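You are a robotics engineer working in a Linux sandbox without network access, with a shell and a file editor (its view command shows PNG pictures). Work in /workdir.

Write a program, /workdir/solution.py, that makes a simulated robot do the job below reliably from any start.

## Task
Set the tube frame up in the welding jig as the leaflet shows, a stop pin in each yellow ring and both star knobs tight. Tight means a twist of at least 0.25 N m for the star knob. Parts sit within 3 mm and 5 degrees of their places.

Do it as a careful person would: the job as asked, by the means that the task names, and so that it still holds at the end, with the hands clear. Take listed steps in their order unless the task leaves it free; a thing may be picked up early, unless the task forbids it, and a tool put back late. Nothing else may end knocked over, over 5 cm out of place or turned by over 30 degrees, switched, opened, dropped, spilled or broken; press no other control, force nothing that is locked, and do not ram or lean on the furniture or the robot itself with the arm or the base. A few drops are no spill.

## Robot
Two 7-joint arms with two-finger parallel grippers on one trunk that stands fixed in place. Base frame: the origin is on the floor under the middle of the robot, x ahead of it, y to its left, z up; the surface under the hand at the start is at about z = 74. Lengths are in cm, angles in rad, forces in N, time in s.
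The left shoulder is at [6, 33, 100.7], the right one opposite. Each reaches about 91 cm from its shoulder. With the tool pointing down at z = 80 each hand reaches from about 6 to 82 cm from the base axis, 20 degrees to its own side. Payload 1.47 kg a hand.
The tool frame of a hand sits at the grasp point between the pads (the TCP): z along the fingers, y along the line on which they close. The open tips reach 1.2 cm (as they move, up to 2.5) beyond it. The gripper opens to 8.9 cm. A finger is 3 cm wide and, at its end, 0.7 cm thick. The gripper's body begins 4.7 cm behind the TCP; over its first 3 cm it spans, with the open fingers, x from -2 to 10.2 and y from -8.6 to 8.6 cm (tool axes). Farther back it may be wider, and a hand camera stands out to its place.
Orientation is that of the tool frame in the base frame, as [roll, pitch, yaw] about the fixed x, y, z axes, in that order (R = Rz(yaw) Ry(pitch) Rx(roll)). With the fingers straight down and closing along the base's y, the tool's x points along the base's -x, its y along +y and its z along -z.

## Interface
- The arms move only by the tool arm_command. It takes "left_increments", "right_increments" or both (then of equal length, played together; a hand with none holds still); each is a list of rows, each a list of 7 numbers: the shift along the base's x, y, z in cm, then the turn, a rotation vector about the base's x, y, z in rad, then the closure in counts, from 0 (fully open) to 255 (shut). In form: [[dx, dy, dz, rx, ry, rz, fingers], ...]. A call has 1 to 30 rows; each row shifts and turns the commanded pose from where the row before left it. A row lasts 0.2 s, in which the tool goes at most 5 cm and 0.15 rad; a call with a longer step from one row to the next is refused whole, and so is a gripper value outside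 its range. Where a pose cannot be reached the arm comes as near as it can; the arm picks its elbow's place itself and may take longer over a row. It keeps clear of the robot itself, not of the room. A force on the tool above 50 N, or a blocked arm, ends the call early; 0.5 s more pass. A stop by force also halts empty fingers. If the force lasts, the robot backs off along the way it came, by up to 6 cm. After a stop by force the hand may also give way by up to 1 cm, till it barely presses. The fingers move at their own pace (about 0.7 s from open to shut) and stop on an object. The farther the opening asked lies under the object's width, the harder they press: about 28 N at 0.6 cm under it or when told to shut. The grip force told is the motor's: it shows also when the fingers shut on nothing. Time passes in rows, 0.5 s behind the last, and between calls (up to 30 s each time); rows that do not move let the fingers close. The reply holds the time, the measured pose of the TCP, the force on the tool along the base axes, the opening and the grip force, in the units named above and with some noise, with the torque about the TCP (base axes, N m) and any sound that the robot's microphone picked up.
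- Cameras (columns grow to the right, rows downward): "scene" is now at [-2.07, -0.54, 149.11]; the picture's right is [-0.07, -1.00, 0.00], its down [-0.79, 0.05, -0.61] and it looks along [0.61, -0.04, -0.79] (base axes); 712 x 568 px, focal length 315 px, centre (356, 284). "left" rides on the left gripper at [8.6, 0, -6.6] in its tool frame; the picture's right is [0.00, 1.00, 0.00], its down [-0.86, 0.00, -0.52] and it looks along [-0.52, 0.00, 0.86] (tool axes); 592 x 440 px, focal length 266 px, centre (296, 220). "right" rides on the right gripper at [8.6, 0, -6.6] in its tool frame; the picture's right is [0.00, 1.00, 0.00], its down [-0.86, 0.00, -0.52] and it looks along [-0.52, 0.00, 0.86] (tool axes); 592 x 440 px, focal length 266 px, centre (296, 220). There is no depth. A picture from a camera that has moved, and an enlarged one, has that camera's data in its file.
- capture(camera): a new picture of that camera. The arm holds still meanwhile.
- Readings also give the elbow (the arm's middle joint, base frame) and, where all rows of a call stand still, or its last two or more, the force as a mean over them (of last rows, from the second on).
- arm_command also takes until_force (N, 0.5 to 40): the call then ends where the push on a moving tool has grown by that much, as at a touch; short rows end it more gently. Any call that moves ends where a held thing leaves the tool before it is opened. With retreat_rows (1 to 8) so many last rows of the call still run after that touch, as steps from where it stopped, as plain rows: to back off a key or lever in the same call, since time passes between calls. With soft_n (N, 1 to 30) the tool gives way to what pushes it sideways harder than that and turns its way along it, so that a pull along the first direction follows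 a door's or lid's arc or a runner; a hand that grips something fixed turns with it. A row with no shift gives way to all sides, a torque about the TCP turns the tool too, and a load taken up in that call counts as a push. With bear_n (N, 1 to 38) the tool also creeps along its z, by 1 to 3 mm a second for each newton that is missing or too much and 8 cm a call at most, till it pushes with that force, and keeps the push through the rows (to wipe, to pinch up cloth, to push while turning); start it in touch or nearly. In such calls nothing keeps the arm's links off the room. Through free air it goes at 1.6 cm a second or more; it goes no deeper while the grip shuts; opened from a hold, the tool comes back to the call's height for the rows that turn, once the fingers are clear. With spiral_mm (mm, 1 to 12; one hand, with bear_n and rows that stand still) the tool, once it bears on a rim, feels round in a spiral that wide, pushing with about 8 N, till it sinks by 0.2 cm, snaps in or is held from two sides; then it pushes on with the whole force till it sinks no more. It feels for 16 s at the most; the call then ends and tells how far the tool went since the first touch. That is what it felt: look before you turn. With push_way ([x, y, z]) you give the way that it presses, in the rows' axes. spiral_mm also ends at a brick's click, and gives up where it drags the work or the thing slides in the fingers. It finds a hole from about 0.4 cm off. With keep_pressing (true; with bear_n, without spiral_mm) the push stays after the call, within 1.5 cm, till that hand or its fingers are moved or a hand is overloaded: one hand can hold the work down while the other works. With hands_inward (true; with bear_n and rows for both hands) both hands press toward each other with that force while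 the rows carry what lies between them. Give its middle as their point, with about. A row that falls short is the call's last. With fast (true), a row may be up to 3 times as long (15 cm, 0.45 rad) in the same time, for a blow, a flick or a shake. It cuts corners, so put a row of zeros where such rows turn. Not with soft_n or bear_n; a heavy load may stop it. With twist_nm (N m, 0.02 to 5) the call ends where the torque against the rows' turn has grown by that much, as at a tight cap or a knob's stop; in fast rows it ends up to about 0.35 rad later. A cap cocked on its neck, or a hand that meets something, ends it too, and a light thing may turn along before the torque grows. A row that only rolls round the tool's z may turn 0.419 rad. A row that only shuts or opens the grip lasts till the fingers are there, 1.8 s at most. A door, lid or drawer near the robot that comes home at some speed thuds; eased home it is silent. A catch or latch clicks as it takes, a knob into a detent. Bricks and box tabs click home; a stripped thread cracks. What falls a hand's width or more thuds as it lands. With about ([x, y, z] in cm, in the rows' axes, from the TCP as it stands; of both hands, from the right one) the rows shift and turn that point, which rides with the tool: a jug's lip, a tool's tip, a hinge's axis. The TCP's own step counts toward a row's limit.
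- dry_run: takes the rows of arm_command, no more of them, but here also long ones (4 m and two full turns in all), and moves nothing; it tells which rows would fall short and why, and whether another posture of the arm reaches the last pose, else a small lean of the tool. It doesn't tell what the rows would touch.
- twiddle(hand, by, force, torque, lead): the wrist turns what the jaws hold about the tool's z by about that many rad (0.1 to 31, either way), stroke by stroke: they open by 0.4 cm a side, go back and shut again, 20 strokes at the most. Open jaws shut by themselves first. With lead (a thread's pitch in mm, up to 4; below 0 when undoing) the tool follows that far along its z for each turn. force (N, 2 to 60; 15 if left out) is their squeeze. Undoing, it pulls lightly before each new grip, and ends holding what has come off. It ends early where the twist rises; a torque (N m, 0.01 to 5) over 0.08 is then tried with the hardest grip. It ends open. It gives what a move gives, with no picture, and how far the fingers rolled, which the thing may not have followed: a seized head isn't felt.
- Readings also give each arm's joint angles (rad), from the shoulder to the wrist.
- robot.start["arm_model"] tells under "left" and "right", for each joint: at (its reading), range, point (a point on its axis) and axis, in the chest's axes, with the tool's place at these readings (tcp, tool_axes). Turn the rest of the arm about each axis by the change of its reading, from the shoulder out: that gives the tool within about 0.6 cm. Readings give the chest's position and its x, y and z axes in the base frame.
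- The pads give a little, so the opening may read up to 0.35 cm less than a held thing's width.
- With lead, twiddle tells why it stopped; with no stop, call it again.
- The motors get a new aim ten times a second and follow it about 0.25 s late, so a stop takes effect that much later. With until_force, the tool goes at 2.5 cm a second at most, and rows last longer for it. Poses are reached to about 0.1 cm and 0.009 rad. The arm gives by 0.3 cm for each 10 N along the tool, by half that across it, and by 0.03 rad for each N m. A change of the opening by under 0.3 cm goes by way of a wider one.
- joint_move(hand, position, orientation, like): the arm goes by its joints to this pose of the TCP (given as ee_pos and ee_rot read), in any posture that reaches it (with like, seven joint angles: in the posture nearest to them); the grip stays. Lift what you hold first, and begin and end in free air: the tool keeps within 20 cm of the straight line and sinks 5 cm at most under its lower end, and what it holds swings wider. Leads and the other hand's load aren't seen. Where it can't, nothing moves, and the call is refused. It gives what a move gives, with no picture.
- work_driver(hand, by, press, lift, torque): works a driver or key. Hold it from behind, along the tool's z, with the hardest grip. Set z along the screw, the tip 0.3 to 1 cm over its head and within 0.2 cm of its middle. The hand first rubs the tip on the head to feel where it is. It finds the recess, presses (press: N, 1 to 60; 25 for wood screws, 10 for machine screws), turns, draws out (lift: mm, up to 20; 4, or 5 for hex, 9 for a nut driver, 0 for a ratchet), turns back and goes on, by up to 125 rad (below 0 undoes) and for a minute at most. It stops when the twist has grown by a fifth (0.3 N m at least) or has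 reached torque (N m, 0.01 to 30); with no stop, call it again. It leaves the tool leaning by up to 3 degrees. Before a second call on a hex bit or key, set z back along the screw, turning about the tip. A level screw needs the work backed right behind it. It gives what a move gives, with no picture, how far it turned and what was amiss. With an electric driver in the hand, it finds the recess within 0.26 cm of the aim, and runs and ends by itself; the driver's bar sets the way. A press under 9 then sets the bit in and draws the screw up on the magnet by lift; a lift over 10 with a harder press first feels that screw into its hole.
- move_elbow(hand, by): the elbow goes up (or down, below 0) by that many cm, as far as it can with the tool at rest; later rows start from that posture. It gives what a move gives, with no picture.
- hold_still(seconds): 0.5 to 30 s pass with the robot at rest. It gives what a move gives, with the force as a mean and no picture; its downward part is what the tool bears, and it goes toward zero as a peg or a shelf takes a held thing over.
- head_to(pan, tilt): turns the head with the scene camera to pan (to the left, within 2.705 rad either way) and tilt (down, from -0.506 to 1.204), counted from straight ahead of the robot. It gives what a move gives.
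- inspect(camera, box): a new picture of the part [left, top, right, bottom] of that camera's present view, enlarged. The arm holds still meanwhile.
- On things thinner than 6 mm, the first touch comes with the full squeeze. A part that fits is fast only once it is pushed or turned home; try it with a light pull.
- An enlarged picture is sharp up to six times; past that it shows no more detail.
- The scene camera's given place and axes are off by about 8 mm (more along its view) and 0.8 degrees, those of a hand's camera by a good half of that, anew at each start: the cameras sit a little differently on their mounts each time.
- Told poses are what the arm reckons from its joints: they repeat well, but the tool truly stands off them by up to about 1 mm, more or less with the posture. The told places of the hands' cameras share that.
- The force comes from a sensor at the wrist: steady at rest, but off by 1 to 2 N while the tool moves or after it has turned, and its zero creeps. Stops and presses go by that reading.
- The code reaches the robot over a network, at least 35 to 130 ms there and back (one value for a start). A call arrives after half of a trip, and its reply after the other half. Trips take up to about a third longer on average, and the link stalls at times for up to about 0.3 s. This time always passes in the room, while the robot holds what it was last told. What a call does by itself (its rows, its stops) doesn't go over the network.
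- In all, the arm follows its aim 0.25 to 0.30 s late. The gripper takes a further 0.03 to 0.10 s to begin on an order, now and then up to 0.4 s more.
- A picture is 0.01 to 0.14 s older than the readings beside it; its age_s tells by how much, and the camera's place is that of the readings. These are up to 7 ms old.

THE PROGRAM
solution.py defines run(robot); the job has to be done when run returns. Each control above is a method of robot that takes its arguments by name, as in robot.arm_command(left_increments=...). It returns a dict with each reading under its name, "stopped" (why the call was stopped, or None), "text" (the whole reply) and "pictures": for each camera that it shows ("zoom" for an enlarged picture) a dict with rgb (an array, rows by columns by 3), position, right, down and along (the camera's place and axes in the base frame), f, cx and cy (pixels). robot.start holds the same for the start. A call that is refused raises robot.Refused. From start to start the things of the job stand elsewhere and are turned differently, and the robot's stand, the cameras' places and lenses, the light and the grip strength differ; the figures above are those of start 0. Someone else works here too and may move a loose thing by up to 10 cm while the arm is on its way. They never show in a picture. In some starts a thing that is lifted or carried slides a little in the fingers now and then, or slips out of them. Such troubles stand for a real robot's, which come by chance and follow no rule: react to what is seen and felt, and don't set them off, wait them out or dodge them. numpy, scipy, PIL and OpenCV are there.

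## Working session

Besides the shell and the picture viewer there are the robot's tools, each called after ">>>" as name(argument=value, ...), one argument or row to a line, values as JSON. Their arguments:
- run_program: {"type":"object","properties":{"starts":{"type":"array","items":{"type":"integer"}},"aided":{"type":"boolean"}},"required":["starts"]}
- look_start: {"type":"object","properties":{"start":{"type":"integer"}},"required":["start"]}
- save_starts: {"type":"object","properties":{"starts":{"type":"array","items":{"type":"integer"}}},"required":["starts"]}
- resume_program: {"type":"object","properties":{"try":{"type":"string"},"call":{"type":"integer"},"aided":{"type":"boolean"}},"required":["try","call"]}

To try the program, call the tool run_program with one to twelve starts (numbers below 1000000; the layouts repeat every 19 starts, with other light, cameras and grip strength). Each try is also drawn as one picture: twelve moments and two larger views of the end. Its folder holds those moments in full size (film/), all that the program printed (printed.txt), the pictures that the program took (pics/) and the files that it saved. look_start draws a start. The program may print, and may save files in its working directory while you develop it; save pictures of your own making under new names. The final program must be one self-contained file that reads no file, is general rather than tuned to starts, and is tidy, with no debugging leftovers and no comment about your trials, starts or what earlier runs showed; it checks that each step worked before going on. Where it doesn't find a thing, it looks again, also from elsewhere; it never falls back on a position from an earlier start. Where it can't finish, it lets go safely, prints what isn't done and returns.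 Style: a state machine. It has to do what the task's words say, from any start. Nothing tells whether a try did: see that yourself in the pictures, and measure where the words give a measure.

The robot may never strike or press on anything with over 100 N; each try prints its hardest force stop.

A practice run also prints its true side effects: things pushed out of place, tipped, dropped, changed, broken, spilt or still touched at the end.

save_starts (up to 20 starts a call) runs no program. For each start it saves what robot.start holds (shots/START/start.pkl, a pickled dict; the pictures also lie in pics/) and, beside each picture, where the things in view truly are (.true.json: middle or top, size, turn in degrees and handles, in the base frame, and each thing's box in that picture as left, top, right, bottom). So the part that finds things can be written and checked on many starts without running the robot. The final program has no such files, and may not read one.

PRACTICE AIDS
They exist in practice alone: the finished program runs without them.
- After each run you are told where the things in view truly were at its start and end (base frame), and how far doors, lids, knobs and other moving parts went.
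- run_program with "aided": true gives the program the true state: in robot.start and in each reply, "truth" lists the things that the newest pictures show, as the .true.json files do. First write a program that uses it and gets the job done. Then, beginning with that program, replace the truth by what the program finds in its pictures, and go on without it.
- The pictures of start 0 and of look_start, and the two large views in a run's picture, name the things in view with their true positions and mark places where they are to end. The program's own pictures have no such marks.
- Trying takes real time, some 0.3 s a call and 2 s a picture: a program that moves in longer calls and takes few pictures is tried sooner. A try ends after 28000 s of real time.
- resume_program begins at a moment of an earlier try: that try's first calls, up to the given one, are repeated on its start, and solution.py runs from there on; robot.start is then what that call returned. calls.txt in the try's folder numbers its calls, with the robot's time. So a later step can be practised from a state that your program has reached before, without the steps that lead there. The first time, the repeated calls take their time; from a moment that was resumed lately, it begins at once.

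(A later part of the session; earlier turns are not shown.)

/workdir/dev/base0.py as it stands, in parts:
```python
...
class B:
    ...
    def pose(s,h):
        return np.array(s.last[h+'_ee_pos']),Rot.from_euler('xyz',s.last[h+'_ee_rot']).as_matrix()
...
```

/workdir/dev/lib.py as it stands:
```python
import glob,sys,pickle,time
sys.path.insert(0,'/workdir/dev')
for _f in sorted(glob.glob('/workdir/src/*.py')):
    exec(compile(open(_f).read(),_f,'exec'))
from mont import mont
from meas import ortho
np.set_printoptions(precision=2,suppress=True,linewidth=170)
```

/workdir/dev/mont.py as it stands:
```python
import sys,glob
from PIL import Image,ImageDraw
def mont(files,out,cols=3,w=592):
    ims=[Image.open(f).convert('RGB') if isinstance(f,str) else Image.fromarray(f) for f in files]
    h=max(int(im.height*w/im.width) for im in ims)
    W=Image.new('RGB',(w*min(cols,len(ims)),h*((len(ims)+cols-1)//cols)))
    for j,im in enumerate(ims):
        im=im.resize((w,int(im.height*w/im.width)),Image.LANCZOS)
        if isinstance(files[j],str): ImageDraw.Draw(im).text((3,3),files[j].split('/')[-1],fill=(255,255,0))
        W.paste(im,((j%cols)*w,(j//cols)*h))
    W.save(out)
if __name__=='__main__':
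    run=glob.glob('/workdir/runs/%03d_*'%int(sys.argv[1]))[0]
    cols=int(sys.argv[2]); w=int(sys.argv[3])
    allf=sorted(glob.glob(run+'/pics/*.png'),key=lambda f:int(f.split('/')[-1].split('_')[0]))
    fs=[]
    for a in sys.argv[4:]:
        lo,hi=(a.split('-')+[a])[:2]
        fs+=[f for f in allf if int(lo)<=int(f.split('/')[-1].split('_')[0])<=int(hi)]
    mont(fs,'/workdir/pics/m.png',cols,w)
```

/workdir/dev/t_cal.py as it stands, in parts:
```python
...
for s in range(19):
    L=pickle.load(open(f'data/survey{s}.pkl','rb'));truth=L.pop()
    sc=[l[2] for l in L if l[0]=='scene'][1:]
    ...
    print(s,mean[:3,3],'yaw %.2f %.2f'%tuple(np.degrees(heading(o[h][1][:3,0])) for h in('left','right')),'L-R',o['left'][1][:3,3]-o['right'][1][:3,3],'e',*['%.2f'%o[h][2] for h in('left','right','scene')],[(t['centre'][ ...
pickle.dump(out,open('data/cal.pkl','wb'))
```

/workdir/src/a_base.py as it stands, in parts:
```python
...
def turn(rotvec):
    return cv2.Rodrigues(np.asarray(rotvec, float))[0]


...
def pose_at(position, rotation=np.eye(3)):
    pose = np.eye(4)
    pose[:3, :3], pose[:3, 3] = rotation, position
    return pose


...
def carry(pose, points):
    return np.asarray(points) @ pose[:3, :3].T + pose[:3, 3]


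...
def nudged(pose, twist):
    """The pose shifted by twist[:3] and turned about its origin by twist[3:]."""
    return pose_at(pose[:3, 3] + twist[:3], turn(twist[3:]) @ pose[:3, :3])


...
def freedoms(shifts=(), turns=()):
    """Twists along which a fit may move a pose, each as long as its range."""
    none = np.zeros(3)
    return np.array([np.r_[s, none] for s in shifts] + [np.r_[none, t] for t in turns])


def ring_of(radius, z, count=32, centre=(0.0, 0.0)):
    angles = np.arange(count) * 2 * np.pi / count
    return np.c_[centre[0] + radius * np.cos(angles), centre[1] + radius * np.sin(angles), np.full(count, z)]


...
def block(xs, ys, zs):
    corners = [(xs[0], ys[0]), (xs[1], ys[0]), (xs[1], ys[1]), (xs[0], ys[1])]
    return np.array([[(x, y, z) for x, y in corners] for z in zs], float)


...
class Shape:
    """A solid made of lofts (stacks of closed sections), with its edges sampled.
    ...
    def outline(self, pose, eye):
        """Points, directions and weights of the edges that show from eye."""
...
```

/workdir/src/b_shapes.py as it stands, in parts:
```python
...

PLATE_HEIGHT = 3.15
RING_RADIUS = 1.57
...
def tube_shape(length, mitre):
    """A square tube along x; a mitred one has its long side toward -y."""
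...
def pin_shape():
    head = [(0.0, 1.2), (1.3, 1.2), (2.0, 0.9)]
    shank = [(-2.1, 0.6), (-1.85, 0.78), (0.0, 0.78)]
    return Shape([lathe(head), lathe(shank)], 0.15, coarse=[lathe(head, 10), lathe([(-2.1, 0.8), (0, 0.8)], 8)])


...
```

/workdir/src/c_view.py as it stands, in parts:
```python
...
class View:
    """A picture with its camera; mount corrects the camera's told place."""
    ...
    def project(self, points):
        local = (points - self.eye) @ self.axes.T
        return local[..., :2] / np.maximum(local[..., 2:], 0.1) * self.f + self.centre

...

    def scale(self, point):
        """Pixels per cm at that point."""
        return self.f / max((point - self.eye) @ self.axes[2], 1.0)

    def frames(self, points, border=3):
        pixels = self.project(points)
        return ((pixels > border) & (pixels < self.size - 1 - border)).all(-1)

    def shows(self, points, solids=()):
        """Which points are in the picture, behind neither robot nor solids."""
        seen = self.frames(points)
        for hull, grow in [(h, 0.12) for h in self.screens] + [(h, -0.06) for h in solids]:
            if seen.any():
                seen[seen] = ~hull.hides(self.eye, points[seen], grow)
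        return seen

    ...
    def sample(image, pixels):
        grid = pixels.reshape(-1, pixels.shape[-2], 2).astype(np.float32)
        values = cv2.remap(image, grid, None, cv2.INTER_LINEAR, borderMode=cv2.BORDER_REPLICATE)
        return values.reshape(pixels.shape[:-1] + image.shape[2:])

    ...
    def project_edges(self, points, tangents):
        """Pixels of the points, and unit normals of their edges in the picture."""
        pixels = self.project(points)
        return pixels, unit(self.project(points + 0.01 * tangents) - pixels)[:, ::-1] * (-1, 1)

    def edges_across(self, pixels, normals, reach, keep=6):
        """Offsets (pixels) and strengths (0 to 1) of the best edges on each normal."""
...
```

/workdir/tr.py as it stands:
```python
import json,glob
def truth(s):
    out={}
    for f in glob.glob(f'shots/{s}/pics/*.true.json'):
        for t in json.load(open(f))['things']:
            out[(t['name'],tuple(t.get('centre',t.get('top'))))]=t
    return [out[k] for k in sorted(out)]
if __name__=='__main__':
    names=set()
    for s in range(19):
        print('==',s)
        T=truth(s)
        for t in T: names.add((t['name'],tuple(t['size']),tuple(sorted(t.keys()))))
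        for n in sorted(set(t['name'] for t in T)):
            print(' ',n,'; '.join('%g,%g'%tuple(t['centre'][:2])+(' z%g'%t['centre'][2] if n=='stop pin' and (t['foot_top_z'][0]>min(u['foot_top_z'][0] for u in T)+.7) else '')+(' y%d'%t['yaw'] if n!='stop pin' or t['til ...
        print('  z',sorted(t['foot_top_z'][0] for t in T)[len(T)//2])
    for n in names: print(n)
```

View /workdir/start0/pics/000_scene.png

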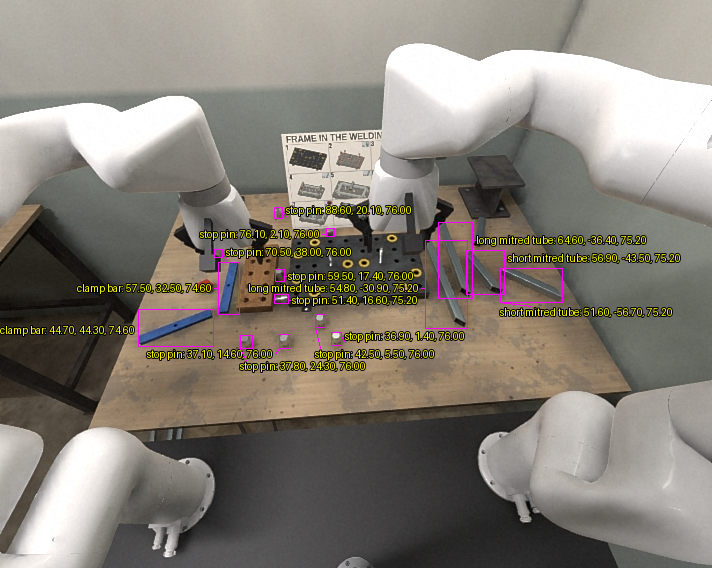

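```bash
cd /workdir && cat > dev/t_mosaic.py <<'E'
from lib import *
cal=pickle.load(open('data/cal.pkl','rb'))
S=6.0
def mosaic(s,z=75):
    L=pickle.load(open(f'data/survey{s}.pkl','rb'));truth=L.pop()
    vs=[View(l[2],cal[s]['scene'][0]) for l in L if l[0]=='scene']
    py=cal[s]['scene'][1][1,3]
    xs=np.arange(104,24,-1/S);ys=np.arange(py+66,py-66,-1/S)
    P=np.stack(np.broadcast_arrays(xs[:,None],ys[None],z),-1).astype(float)
    im=np.zeros(P.shape,np.uint8)
    for v in vs:
        m=v.frames(P);im[m]=v.sample(v.rgb,v.project(P))[m]
    for x in range(30,101,10): cv2.putText(im,str(x),(0,int((104-x)*S)+4),0,.4,(255,255,0),1)
    for y in range(-80,81,10): cv2.putText(im,str(y),(int((py+66-y)*S)-8,10),0,.4,(255,255,0),1)
    cv2.putText(im,'#%d'%s,(30,470),0,.7,(0,255,0),2)
    return im
for k,grp in enumerate((range(0,6),range(6,12),range(12,19))):
    mont([mosaic(s) for s in grp],f'pics/lay{k}.png',2,792)
E
python3 dev/t_mosaic.py
```

```text
(no output)
```

View /workdir/pics/lay0.png

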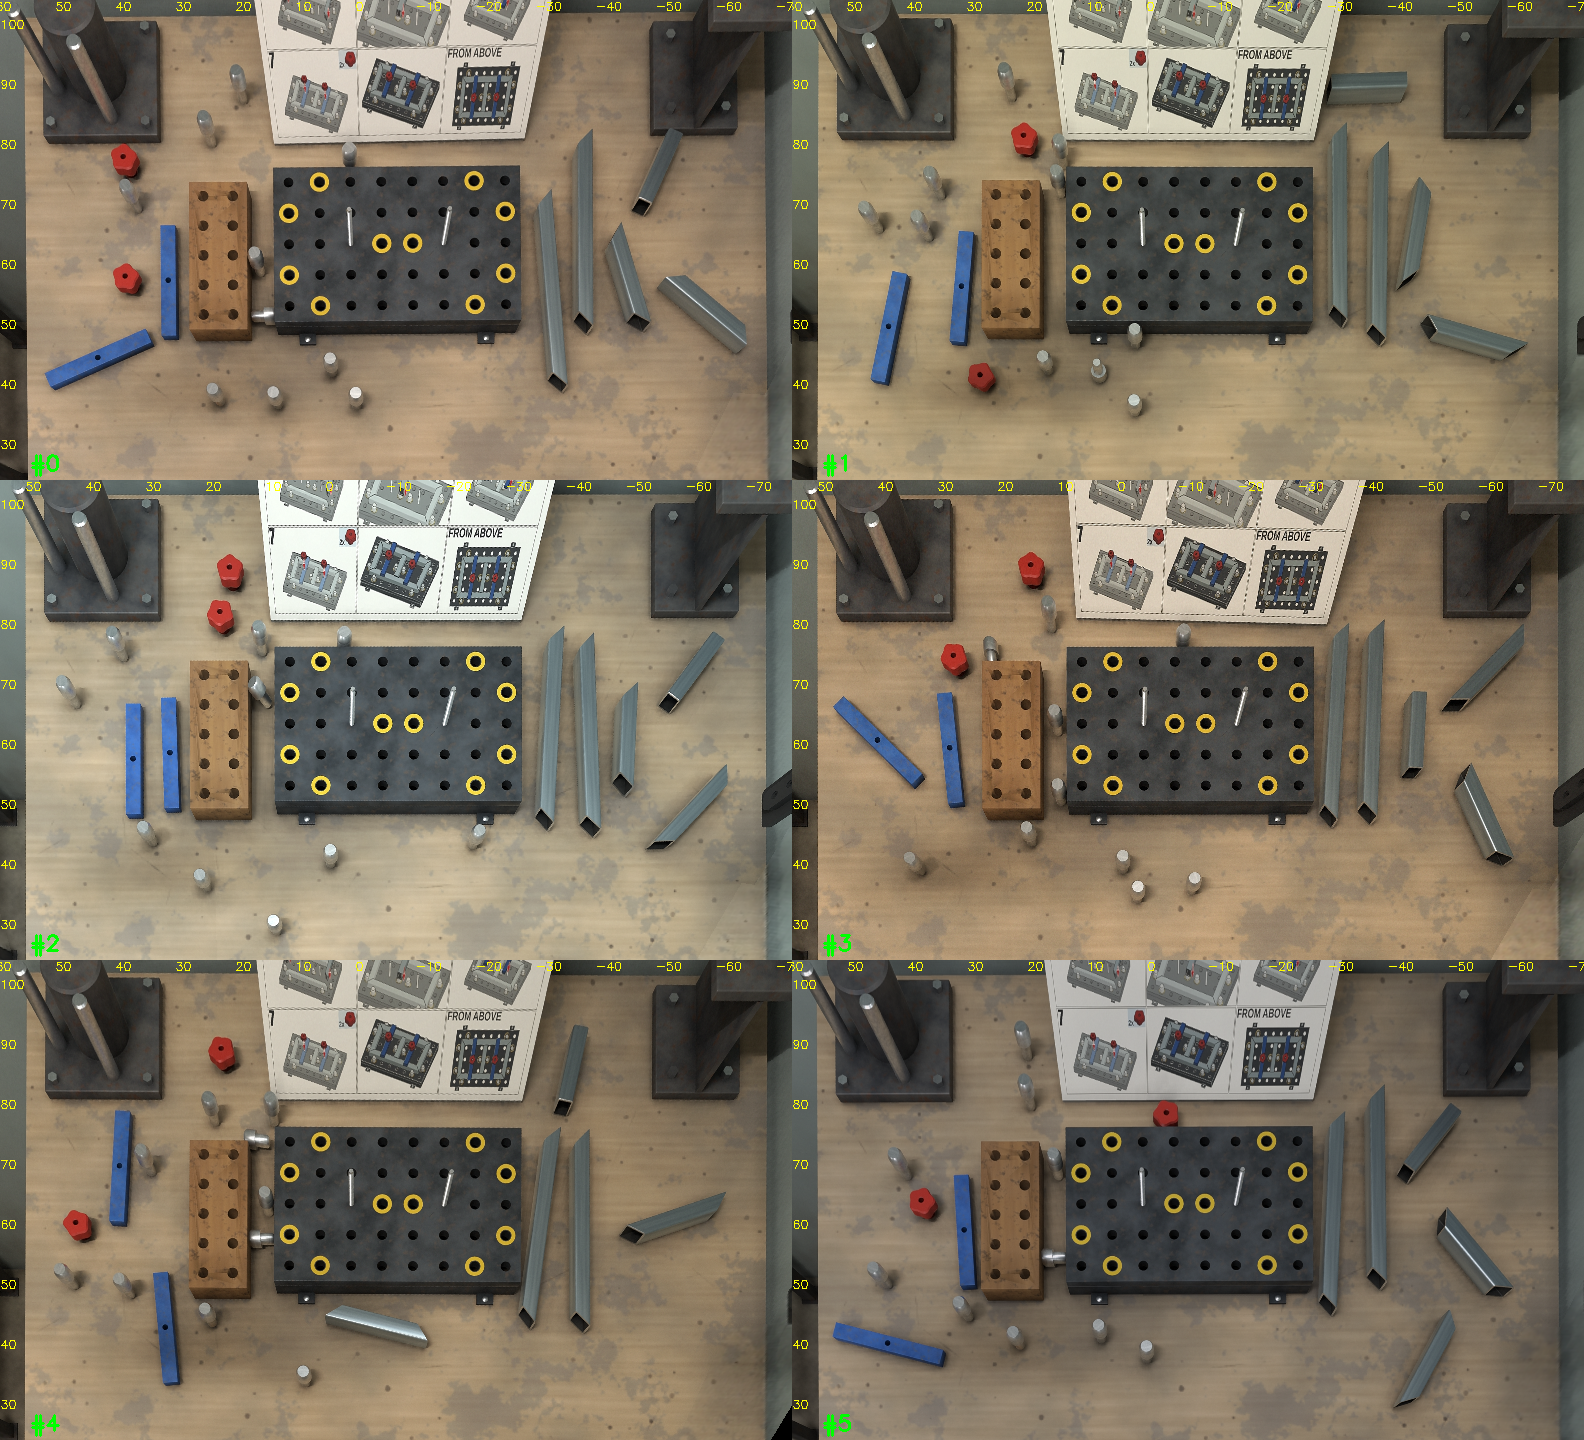

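View /workdir/pics/lay1.png

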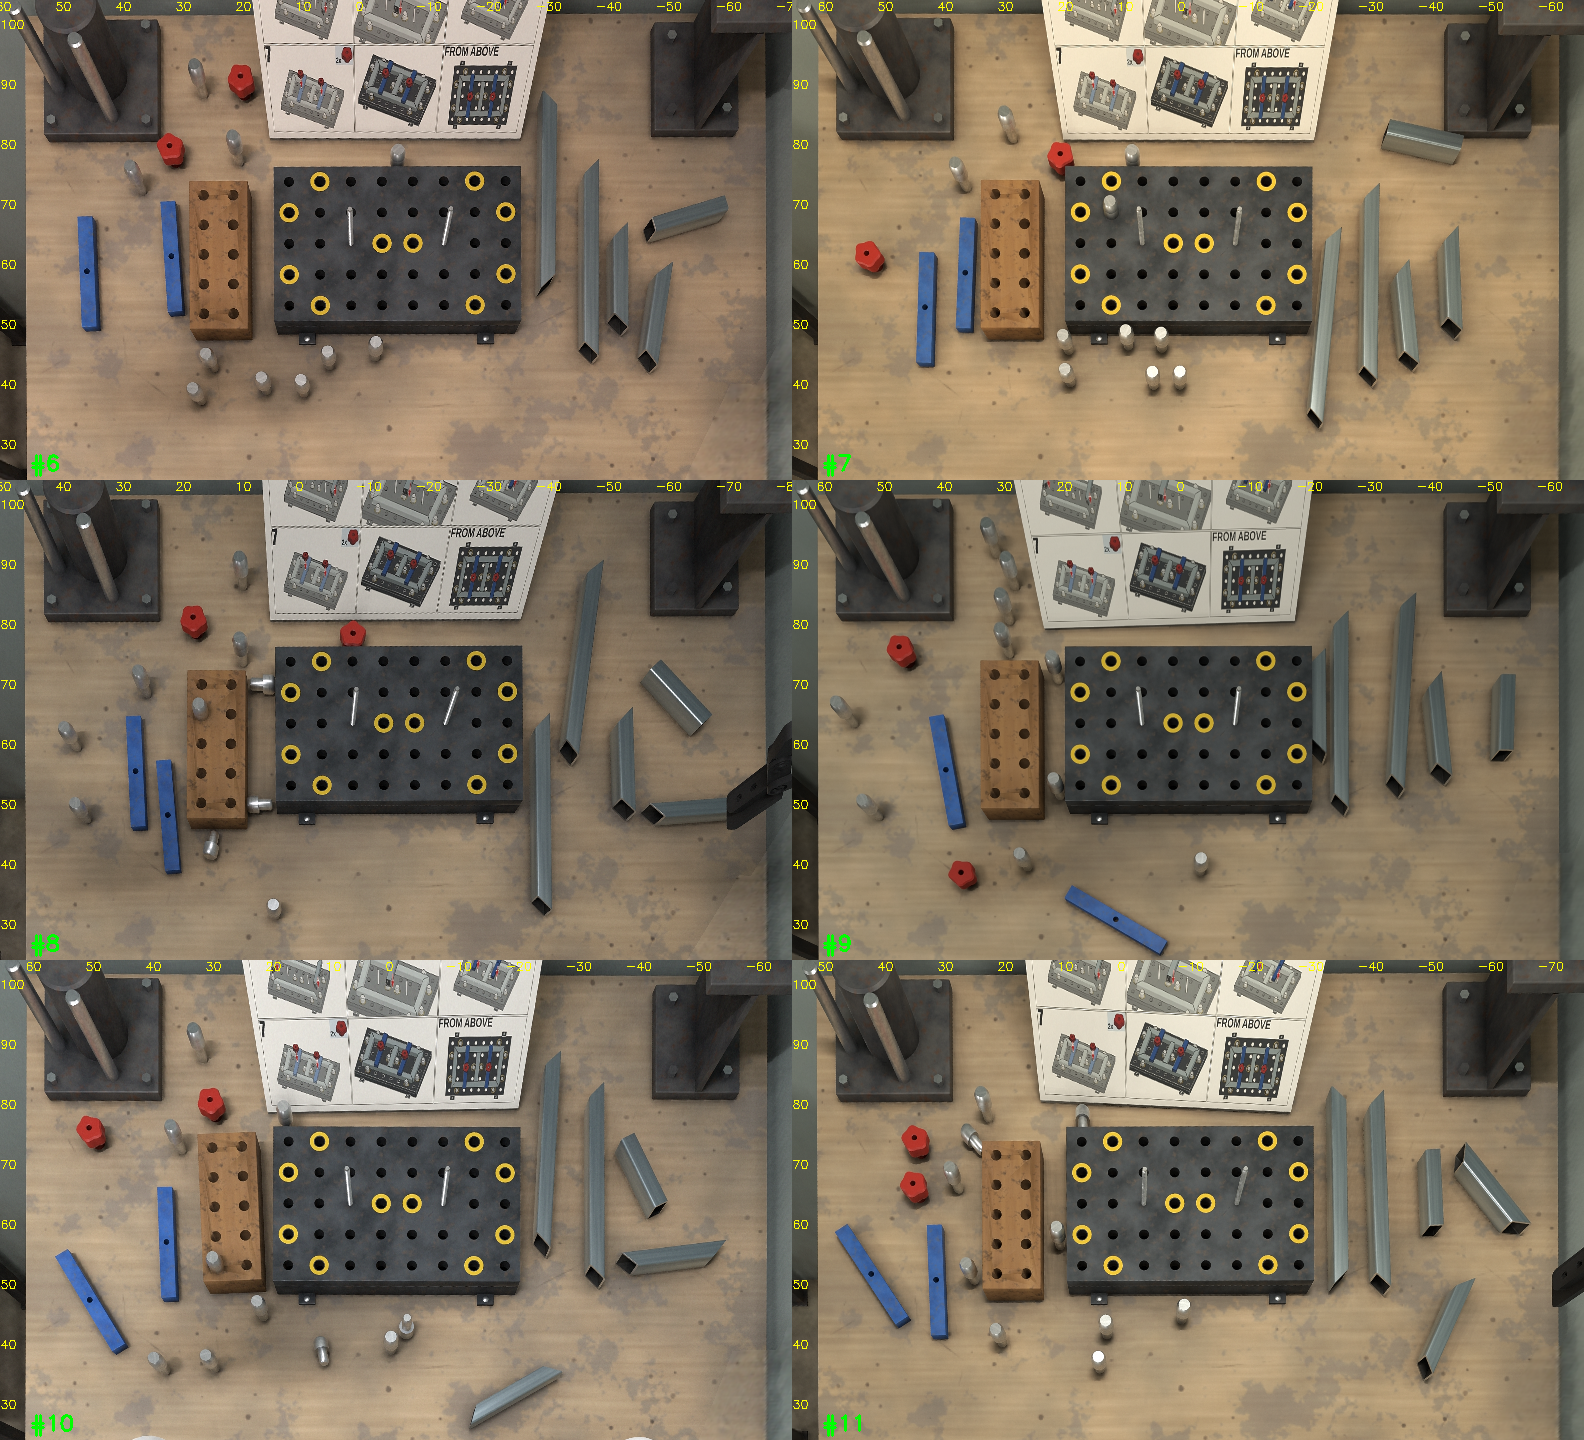

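View /workdir/pics/lay2.png

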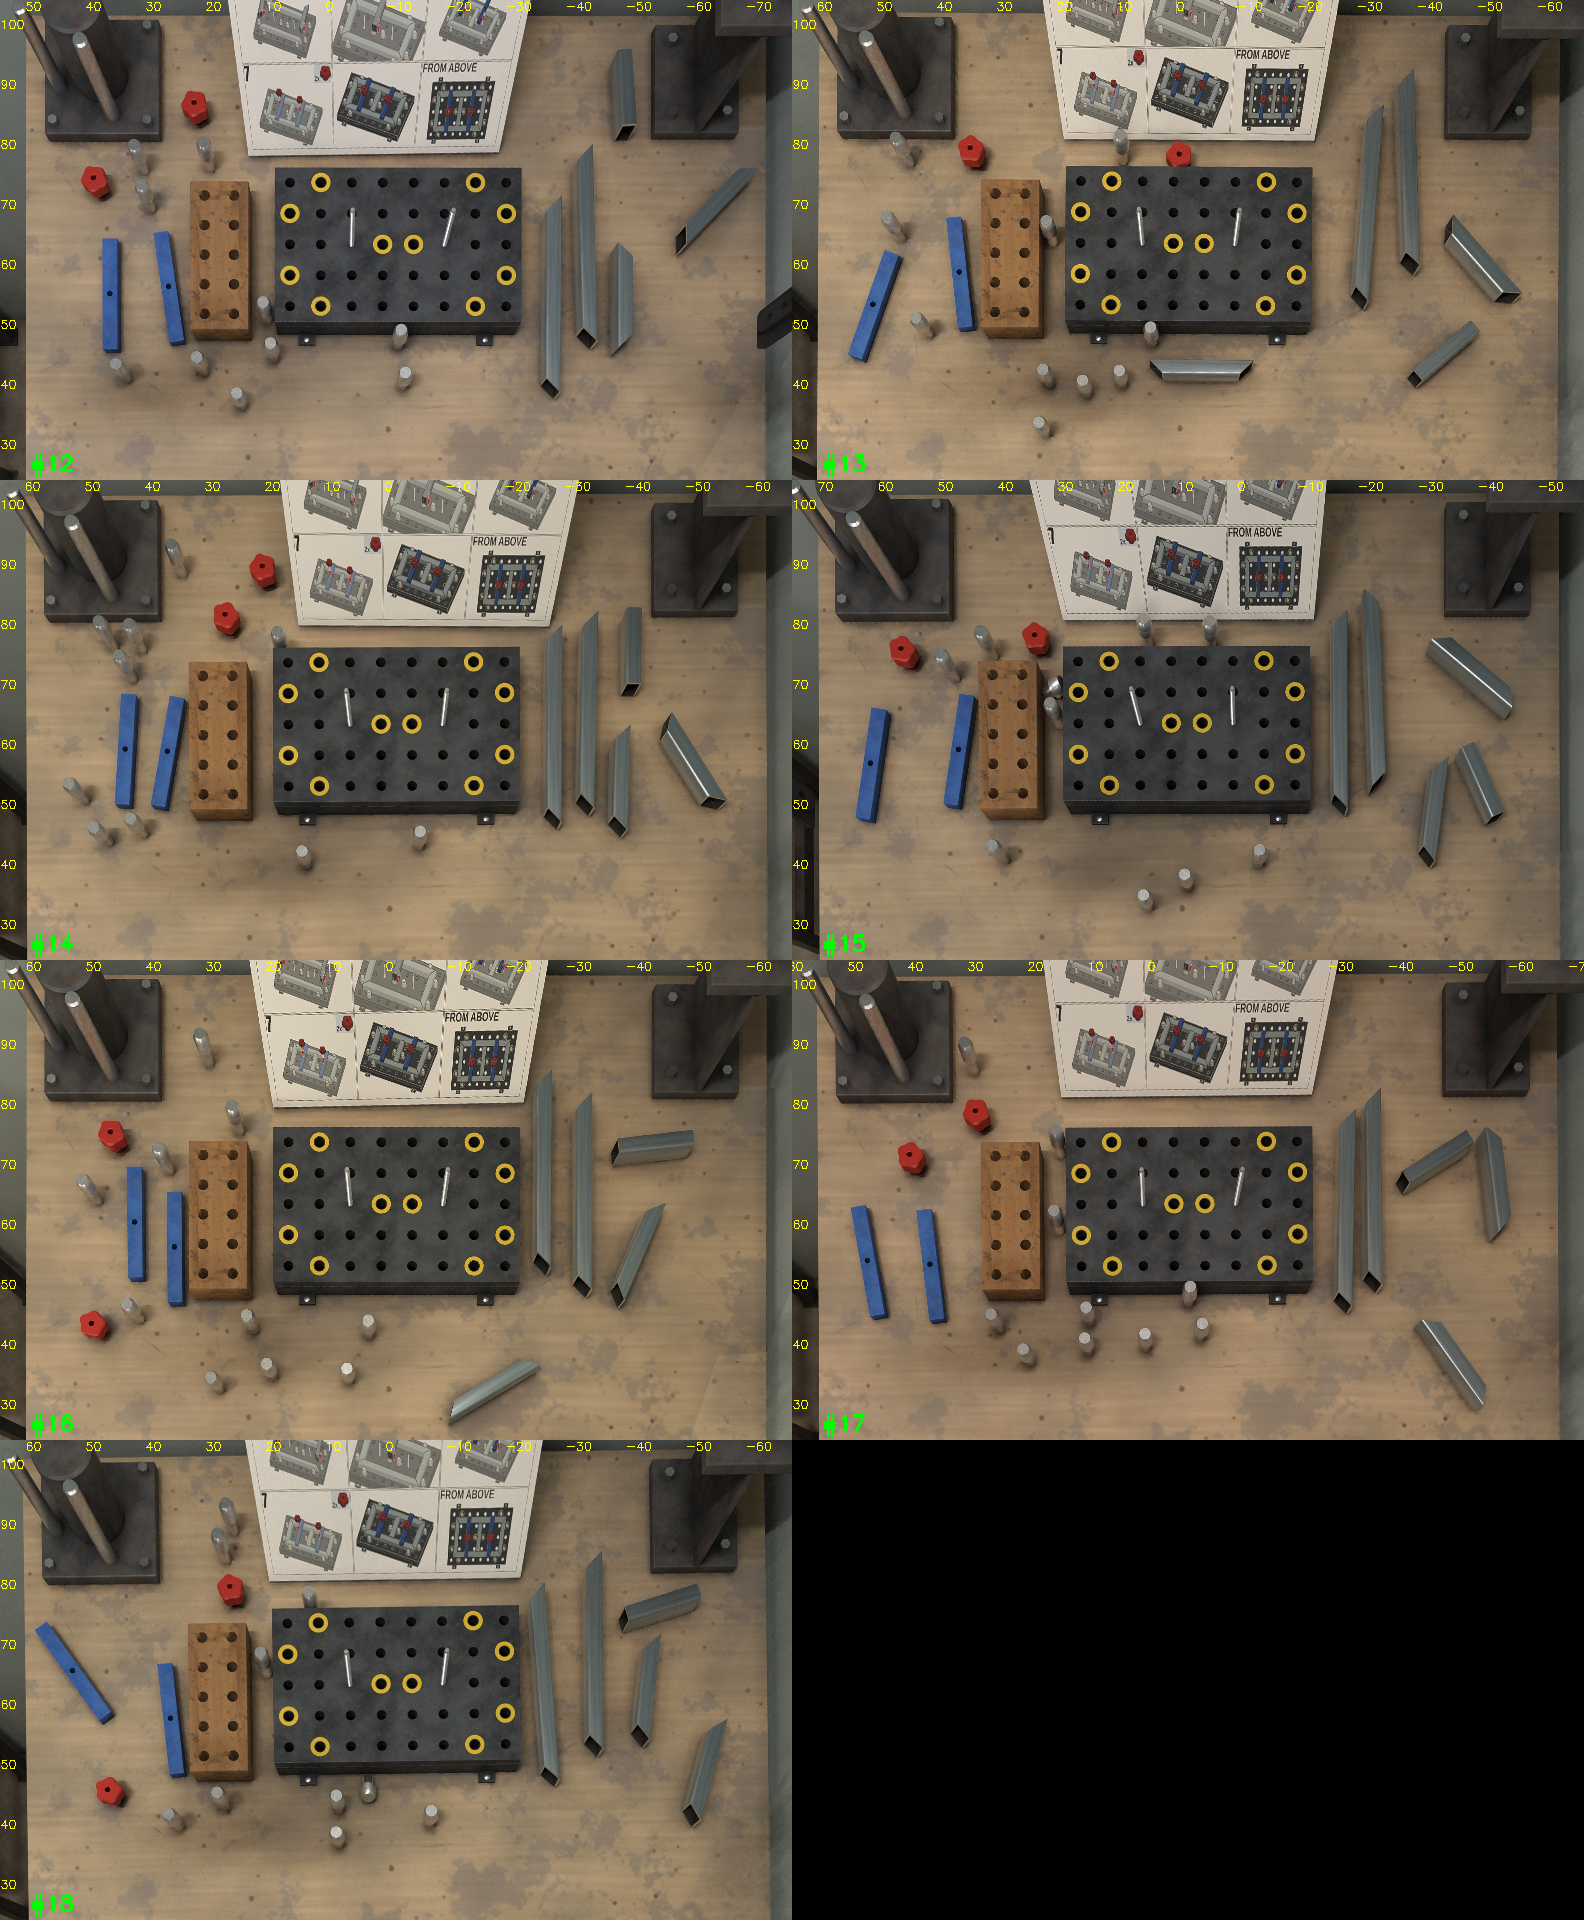

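```bash
cd /workdir
cat > src/d_fit.py <<'E'

# --------------------------------------------------------------------------
# Matching outlines to pictures
# --------------------------------------------------------------------------


@dataclass
class Match:
    pose: np.ndarray
    support: float = 0.0  # share of the visible outline that lies on edges
    seen: float = 0.0     # share of the outline that is visible, summed over views


def edge_evidence(shape, pose, views, moves, solids, span):
    """Edges near the outline: how they move with the pose, offsets, strengths, widths (cm)."""
    rows, seen = [], 0.0
    for view in views:
        points, tangents, weights = shape.outline(pose, view.eye)
        shown = view.shows(points, solids)
        if shown.sum() < 6:
            continue
        seen += weights[shown].sum() / weights.sum()
        points, tangents, weights = points[shown], tangents[shown], weights[shown]
        pixels, normals = view.project_edges(points, tangents)
        motion = moves[:, None, :3] + np.cross(moves[:, None, 3:], points - pose[:3, 3])
        rates = 100 * ((view.project(points + 0.01 * motion) - pixels) * normals).sum(2).T
        scale = view.scale(points)[:, None]
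        reach = min(span * np.linalg.norm(rates, axis=1).max() + 0.15 * scale.max() + 3, 150)
        offsets, strengths = view.edges_across(pixels, normals, reach)
        rows.append((rates / scale, offsets / scale, strengths, np.hypot(EDGE_WIDTH, 0.7 / scale), weights))
    return [np.concatenate(column) for column in zip(*rows)], seen


EDGE_WIDTH = 0.045


def fit(shape, pose, views, moves, solids=(), stiffness=0.02):
    """Move the pose along the twists in moves till its outline lies on edges."""
    random = np.random.default_rng(0)
    amounts, support, seen = np.zeros(len(moves)), 0.0, 0.0
    for span, count in ((1.0, 400), (0.25, 60), (0.0, 1)):
        evidence, seen = edge_evidence(shape, nudged(pose, amounts @ moves), views, moves, solids, span)
        if not evidence:
            return Match(pose)
        rates, offsets, strengths, width, weights = evidence
        weights = weights / weights.sum()

        def judge(steps, blur):
            misses = offsets - (steps @ rates.T)[..., None]
            agreement = strengths / (1 + misses ** 2 / (3 * (width ** 2 + blur ** 2))) ** 2
            nearest = agreement.argmax(2)[..., None]
            agreement, misses = (np.take_along_axis(a, nearest, 2)[..., 0] for a in (agreement, misses))
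            return agreement @ weights - stiffness * ((amounts + steps) ** 2).sum(1), agreement, misses

        blur = 0.15 * span * np.sqrt(weights @ (rates ** 2).sum(1))
        steps = random.uniform(-span, span, (count, len(moves))) * np.linspace(0, 1, count)[:, None] ** 0.3
        steps = steps[np.argsort(-judge(steps, blur)[0])[:16]]
        for _ in range(8):
            _, agreement, misses = judge(steps, blur)
            pull = weights * agreement * 2 / (3 * (width[:, 0] ** 2 + blur ** 2) + misses ** 2)
            curvature = (rates.T * pull[:, None]) @ rates + stiffness * np.eye(len(moves))
            slope = (pull * misses) @ rates - stiffness * (amounts + steps)
            steps = steps + np.linalg.solve(curvature, slope[..., None])[..., 0]
            blur *= 0.65
        scores, agreement, _ = judge(steps, 0.0)
        amounts, support = amounts + steps[scores.argmax()], agreement[scores.argmax()] @ weights
    return Match(nudged(pose, amounts @ moves), support, seen)
E
python3 - <<'E'
s=open('/workdir/src/c_view.py').read()
s=s.replace('''    def scale(self, point):
        """Pixels per cm at that point."""
        return self.f / max((point - self.eye) @ self.axes[2], 1.0)''','''    def scale(self, points):
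        """Pixels per cm at these points."""
        return self.f / np.maximum((points - self.eye) @ self.axes[2], 1.0)''')
open('/workdir/src/c_view.py','w').write(s)
s=open('/workdir/src/b_shapes.py').read()
s=s.replace('PLATE_HEIGHT = 3.15','PLATE_HEIGHT = 3.2')
open('/workdir/src/b_shapes.py','w').write(s)
E
cat >> dev/lib.py <<'E'
def draw(view,items,crop=None,size=400,gain=1.0):
    """items: (shape,pose[,colour]); crop: (point, radius cm)"""
    if crop is None: k=1;o=np.zeros(2);im=view.rgb.copy()
    else:
        c=view.project(np.array(crop[0],float));r=crop[1]*view.scale(np.array(crop[0],float));k=size/2/r;o=c-r
        im=cv2.warpAffine(view.rgb,np.array([[k,0,-k*o[0]],[0,k,-k*o[1]]]),(size,size),flags=cv2.INTER_CUBIC)
    if gain!=1: im=(255*(im/255.)**(1/gain)).astype(np.uint8)
    for it in items:
        p,t,w=it[0].outline(it[1],view.eye);sh=view.shows(p)
        for q in (view.project(p[sh])-o)*k: cv2.circle(im,(int(q[0]*16),int(q[1]*16)),10,it[2] if len(it)>2 else (0,255,0),-1,cv2.LINE_AA,4)
    return im
def label(im,t):
    for i,l in enumerate(t.split('\n')): cv2.putText(im,l,(2,12+13*i),0,.42,(255,255,0),1)
    return im
def survey(s):
    cal=pickle.load(open('data/cal.pkl','rb'))[s]
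    L=pickle.load(open(f'data/survey{s}.pkl','rb'));truth=L.pop()
    return {c:[View(l[2],cal[c][0]) for l in L if l[0]==c] for c in('scene','left','right')},cal,truth
E
cat > dev/t.py <<'E'
from lib import *
V,cal,T=survey(0)
for t in T: print(t)
E
python3 dev/t.py | cut -c1-250; python3 tr.py | sed -n '/== 9/,/== 11/p'
```

```text
{'name': 'stop pin', 'centre': [42.5, 5.5, 76.0], 'size': [2.4, 2.4, 4.1], 'yaw': 10.0, 'tilt': 0, 'foot_top_z': [74.0, 78.1]}
{'name': 'stop pin', 'centre': [37.1, 14.6, 76.0], 'size': [2.4, 2.4, 4.1], 'yaw': -99.0, 'tilt': 0, 'foot_top_z': [74.0, 78.1]}
{'name': 'stop pin', 'centre': [70.5, 38.0, 76.0], 'size': [2.4, 2.4, 4.1], 'yaw': -51.0, 'tilt': 0, 'foot_top_z': [74.0, 78.1]}
{'name': 'stop pin', 'centre': [37.8, 24.3, 76.0], 'size': [2.4, 2.4, 4.1], 'yaw': -113.0, 'tilt': 0, 'foot_top_z': [74.0, 78.1]}
{'name': 'stop pin', 'centre': [59.5, 17.4, 76.0], 'size': [2.4, 2.4, 4.1], 'yaw': 120.0, 'tilt': 0, 'foot_top_z': [74.0, 78.1]}
{'name': 'stop pin', 'centre': [88.6, 20.1, 76.0], 'size': [2.4, 2.4, 4.1], 'yaw': 47.0, 'tilt': 0, 'foot_top_z': [74.0, 78.1]}
{'name': 'stop pin', 'centre': [36.9, 1.4, 76.0], 'size': [2.4, 2.4, 4.1], 'yaw': -2.0, 'tilt': 0, 'foot_top_z': [74.0, 78.1]}
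{'name': 'stop pin', 'centre': [51.4, 16.6, 75.2], 'size': [2.4, 2.4, 4.1], 'yaw': -180.0, 'tilt': 90, 'foot_top_z': [73.8, 76.6]}
{'name': 'stop pin', 'centre': [81.4, 25.4, 76.0], 'size': [2.4, 2.4, 4.1], 'yaw': -40.0, 'tilt': 0, 'foot_top_z': [74.0, 78.1]}
{'name': 'stop pin', 'centre': [76.1, 2.1, 76.0], 'size': [2.4, 2.4, 4.1], 'yaw': 140.0, 'tilt': 0, 'foot_top_z': [74.0, 78.1]}
{'name': 'long mitred tube', 'centre': [54.8, -30.9, 75.2], 'size': [32.4, 2.5, 2.5], 'yaw': 4.0, 'tilt': 0, 'foot_top_z': [74.0, 76.5]}
{'name': 'short mitred tube', 'centre': [56.9, -43.5, 75.2], 'size': [17.4, 2.5, 2.5], 'yaw': 16.0, 'tilt': 0, 'foot_top_z': [74.0, 76.5]}
{'name': 'clamp bar', 'centre': [57.5, 32.5, 74.6], 'size': [2.5, 18.4, 1.2], 'yaw': -90.0, 'tilt': 0, 'foot_top_z': [74.0, 75.2]}
{'name': 'long mitred tube', 'centre': [64.6, -36.4, 75.2], 'size': [32.4, 2.5, 2.5], 'yaw': 0.0, 'tilt': 0, 'foot_top_z': [74.0, 76.5]}
{'name': 'short mitred tube', 'centre': [51.6, -56.7, 75.2], 'size': [17.4, 2.5, 2.5], 'yaw': -130.0, 'tilt': 0, 'foot_top_z': [74.0, 76.5]}
{'name': 'clamp bar', 'centre': [44.7, 44.3, 74.6], 'size': [2.5, 18.4, 1.2], 'yaw': -157.0, 'tilt': 0, 'foot_top_z': [74.0, 75.2]}
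== 9
  clamp bar 30.7,11.6 y-30; 55.6,39.8 y-80
  long mitred tube 64.5,-25.5 y0; 67.5,-35.6 y-4
  short mitred tube 62,-41.6 y6; 65.8,-21.8 y0
  stop pin 39.2,-2.5; 40,26.6; 48.7,51.6; 52,21.1; 64.3,55.8; 71.6,21.4; 76,29.6; 81.5,29.6; 87.3,28.6; 92.8,31.7
  z 74.0
== 10
  clamp bar 47.2,50.4 y121; 56.9,37.7 y-88
  long mitred tube 66.1,-33.3 y0; 71.3,-25.3 y-3
  short mitred tube 31.6,-19.7 y-60; 54.3,-46 y97
  stop pin 36,38.2; 36.4,29.9; 38.7,11.8 y-79 T90; 39.5,0.4; 42.5,-2.2 y76 T180; 45.1,21.8; 51.5,28.6 z76.8; 73.2,35.7; 76.3,17.7; 88.7,32.1
  z 74.0
== 11
```

```bash
cd /workdir && cat > dev/t.py <<'E'
from lib import *
SH={'long':tube_shape(32.4,1),'short':tube_shape(17.4,1),'stop':pin_shape(),
 'clamp':Shape([block((-9.2,9.2),(-1.25,1.25),(-.6,.6))],.2,marks=[(ring_of(.5,.6,16),Z),(ring_of(.5,-.6,16),-Z)])}
V,cal,T=survey(3);ims=[]
for t in T:
    k=t['name'].split()[0];sh=SH[k]
    P=pose_at(np.array(t['centre'])+[0,0,{'long':.05,'short':.05,'stop':.1,'clamp':0}[k]+.05],turn(Z*np.radians(t['yaw']+90*(k=='clamp'))))
    if t['tilt']: continue
    mv=freedoms([.5*X,.5*Y],[] if k=='stop' else [.04*Z])
    vs=sorted(V['scene'][1:],key=lambda v:-v.frames(carry(P,sh.points)).mean())[:2 if k=='long' else 1]
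    t0=time.time();m=fit(sh,P,vs,mv)
    print(k,m.pose[:3,3]-P[:3,3],'%.2f %.2f %.3fs'%(m.support,m.seen,time.time()-t0))
    if k=='stop': ims.append(draw(vs[0],[(sh,m.pose)],(P[:3,3],3),300))
    elif len(ims)<15:
        for e in(-1,1): ims.append(draw(vs[0],[(sh,m.pose)],(carry(P,[e*(max(t['size'])/2-1.5),0,0]),3.5),300))
mont(ims,'pics/m.png',5,300)
E
python3 dev/t.py
```

```text
stop [-0.05  0.07  0.  ] 0.59 1.00 0.047s
stop [-0.05  0.03  0.  ] 0.66 1.00 0.011s
stop [-0.01 -0.01  0.  ] 0.58 1.00 0.043s
stop [-0.02  0.06  0.  ] 0.51 1.00 0.011s
stop [-0.   -0.01  0.  ] 0.59 1.00 0.033s
stop [-0.1   0.01  0.  ] 0.60 1.00 0.010s
stop [-0.03  0.02  0.  ] 0.31 1.00 0.015s
stop [-0.06 -0.02  0.  ] 0.53 1.00 0.015s
stop [-0.1   0.03  0.  ] 0.65 1.00 0.015s
long [-0.08  0.08  0.  ] 0.62 1.50 0.093s
short [-0.18  0.03  0.  ] 0.55 1.00 0.047s
clamp [-0.14  0.03  0.  ] 0.71 1.00 0.036s
long [0.02 0.03 0.  ] 0.59 1.94 0.041s
short [ 0.08 -0.07  0.  ] 0.69 1.00 0.009s
clamp [-0.08  0.03  0.  ] 0.57 1.00 0.011s
```

View /workdir/pics/m.png

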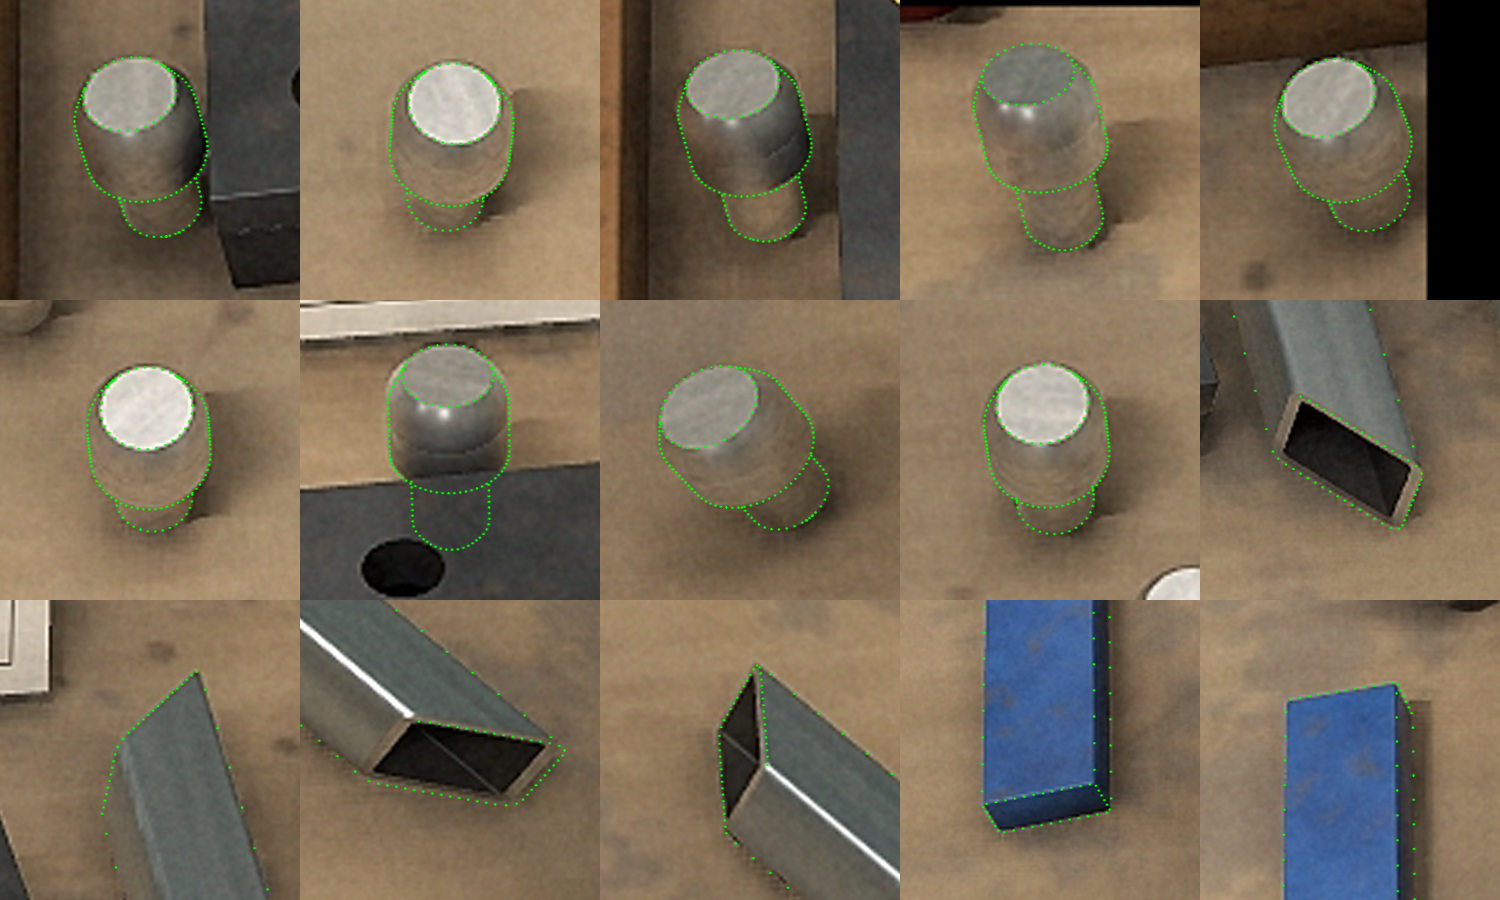

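```bash
cd /workdir && cat >> src/c_view.py <<'E'


def stitched(tiles):
    """One picture from enlarged parts of the same view."""
    f = np.median([tile["f"] for tile in tiles])
    zooms = [f / tile["f"] for tile in tiles]
    lows = np.array([-zoom * np.array([t["cx"], t["cy"]]) for t, zoom in zip(tiles, zooms)])
    highs = lows + [zoom * np.array(t["rgb"].shape[1::-1]) for t, zoom in zip(tiles, zooms)]
    origin = lows.min(0)
    width, height = (highs.max(0) - origin).astype(int)
    rgb = np.zeros((height, width, 3), np.uint8)
    for tile, zoom, low in zip(tiles, zooms, lows):
        warp = np.c_[zoom * np.eye(2), low - origin + (zoom - 1) / 2]
        cv2.warpAffine(tile["rgb"], warp, (width, height), rgb, cv2.INTER_CUBIC, cv2.BORDER_TRANSPARENT)
    return dict(tiles[0], rgb=rgb, f=f, cx=-origin[0], cy=-origin[1])
E
cat >> dev/lib.py <<'E'
def pano(s):
    V,cal,T=survey(s)
    v0=V['scene'][0];pl=cal['scene'][1]
    c=v0.project(carry(pl,[[x,y,-3.2] for x in(-36,42) for y in(-64,64)]));lo=np.maximum(c.min(0),0).astype(int);hi=np.minimum(c.max(0),v0.size).astype(int)
    p0=dict(v0.picture);p0.update(rgb=p0['rgb'][lo[1]:hi[1],lo[0]:hi[0]],cx=p0['cx']-lo[0],cy=p0['cy']-lo[1])
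    return View(stitched([p0]+[v.picture for v in V['scene'][1:]]),cal['scene'][0]),V,cal,T
E
cat > dev/t.py <<'E'
from lib import *
D={}
for s in range(19):
    v,V,cal,T=pano(s);pl=cal['scene'][1]
    def tone(P): return v.sample(v.tones,v.project(np.array(P,float).reshape(-1,3)))
    rng=np.random.default_rng(0)
    W=tone(carry(pl,np.c_[rng.uniform(-32,-16,3000),rng.uniform(-55,55,3000),np.full(3000,-3.2)]));w=np.median(W,0)
    print(s,w,v.size,v.f,V['scene'][0].f)
    add=lambda k,x:D.setdefault(k,[]).append(x-w)
    add('wood',W)
    add('plate',tone(carry(pl,[[x,y,0] for x in(-7.5,-2.5,2.5,7.5) for y in range(-15,16,5)])))
    add('rack',tone(carry(pl,[[x,29,-.3] for x in range(-10,8,2)])))
    for t in T:
        k=t['name'].split()[0];P=pose_at(t['centre'],turn(Z*np.radians(t['yaw']+90*(k=='clamp'))))
        if k=='stop':
            add('pin%d'%(t['tilt']>0),tone(P[:3,3]+[0,0,2.1 if t['tilt'] in(0,180) else 1.2]))
        else: add(k if k=='clamp' else 'tube',tone(carry(P,[[x,y,t['size'][2]/2] for x in np.linspace(-1,1,8)*(max(t['size'])/2-3) for y in(-.5,.5)])))
for k,x in D.items():
    x=np.concatenate(x);print(k,len(x),*np.percentile(x,[0,2,10,50,90,98,100],axis=0).T)
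mont([v.rgb],'pics/m.png',1,1500)
E
python3 dev/t.py
```

```text
0 [ 5.01  0.14 -0.19] [2533 1274] 1490.1 314.8
1 [ 4.99  0.11 -0.24] [2537 1279] 1495.0 365.9
2 [ 5.14  0.07 -0.16] [2466 1396] 1492.6 323.2
3 [ 4.97  0.15 -0.24] [2477 1369] 1496.1 305.5
4 [ 4.93  0.13 -0.21] [2684 1337] 1497.2 337.4
5 [ 4.83  0.1  -0.15] [2593 1209] 1495.1 317.1
6 [ 4.97  0.16 -0.19] [2578 1275] 1500.2 269.7
7 [ 5.07  0.16 -0.27] [2568 1269] 1498.7 303.4
8 [ 4.88  0.12 -0.17] [2523 1338] 1500.7 360.4
9 [ 4.89  0.12 -0.22] [2523 1223] 1495.2 336.0
10 [ 5.05  0.11 -0.16] [2532 1234] 1500.7 282.7
11 [ 5.05  0.13 -0.22] [2510 1320] 1501.8 280.5
12 [ 4.94  0.13 -0.18] [2520 1324] 1498.1 269.3
13 [ 4.95  0.15 -0.22] [2508 1232] 1493.9 312.6
14 [ 4.94  0.14 -0.23] [2534 1221] 1490.6 278.2
15 [ 4.84  0.14 -0.2 ] [2524 1313] 1502.1 278.5
16 [ 4.93  0.15 -0.24] [2560 1278] 1495.0 348.6
17 [ 4.87  0.16 -0.22] [2524 1295] 1492.0 308.0
18 [ 4.92  0.13 -0.22] [2702 1262] 1495.6 287.8
wood 57000 [-2.28 -0.4  -0.18  0.    0.1   0.15  0.69] [-0.66 -0.13 -0.02  0.    0.01  0.02  1.16] [-0.17 -0.03 -0.02  0.    0.05  0.16  0.75]
plate 532 [-0.78 -0.75 -0.7  -0.59 -0.49 -0.45 -0.39] [-0.18 -0.17 -0.17 -0.15 -0.13 -0.09 -0.08] [0.15 0.17 0.19 0.21 0.22 0.23 0.23]
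rack 171 [-0.94 -0.31 -0.26 -0.18 -0.15 -0.13 -0.12] [-0.05  0.13  0.13  0.15  0.16  0.17  0.17] [-0.2  -0.19 -0.18 -0.16 -0.14 -0.12  0.06]
pin0 174 [-0.25 -0.22 -0.14  0.12  0.37  0.49  0.54] [-0.18 -0.18 -0.16 -0.13 -0.12 -0.12 -0.1 ] [0.14 0.15 0.15 0.16 0.18 0.2  0.24]
pin1 16 [-0.37 -0.37 -0.34 -0.14  0.16  0.3   0.32] [-0.15 -0.14 -0.14 -0.13 -0.04 -0.01 -0.01] [0.05 0.06 0.07 0.15 0.19 0.19 0.19]
tube 1216 [-1.24 -0.46 -0.38 -0.28 -0.12  0.05  0.4 ] [-0.25 -0.23 -0.22 -0.21 -0.2  -0.19 -0.08] [0.14 0.18 0.19 0.2  0.21 0.22 0.25]
clamp 608 [-0.54 -0.4  -0.33 -0.26 -0.19 -0.15 -0.11] [-0.59 -0.58 -0.55 -0.51 -0.43 -0.36 -0.3 ] [0.49 0.53 0.59 0.64 0.66 0.67 0.68]
```

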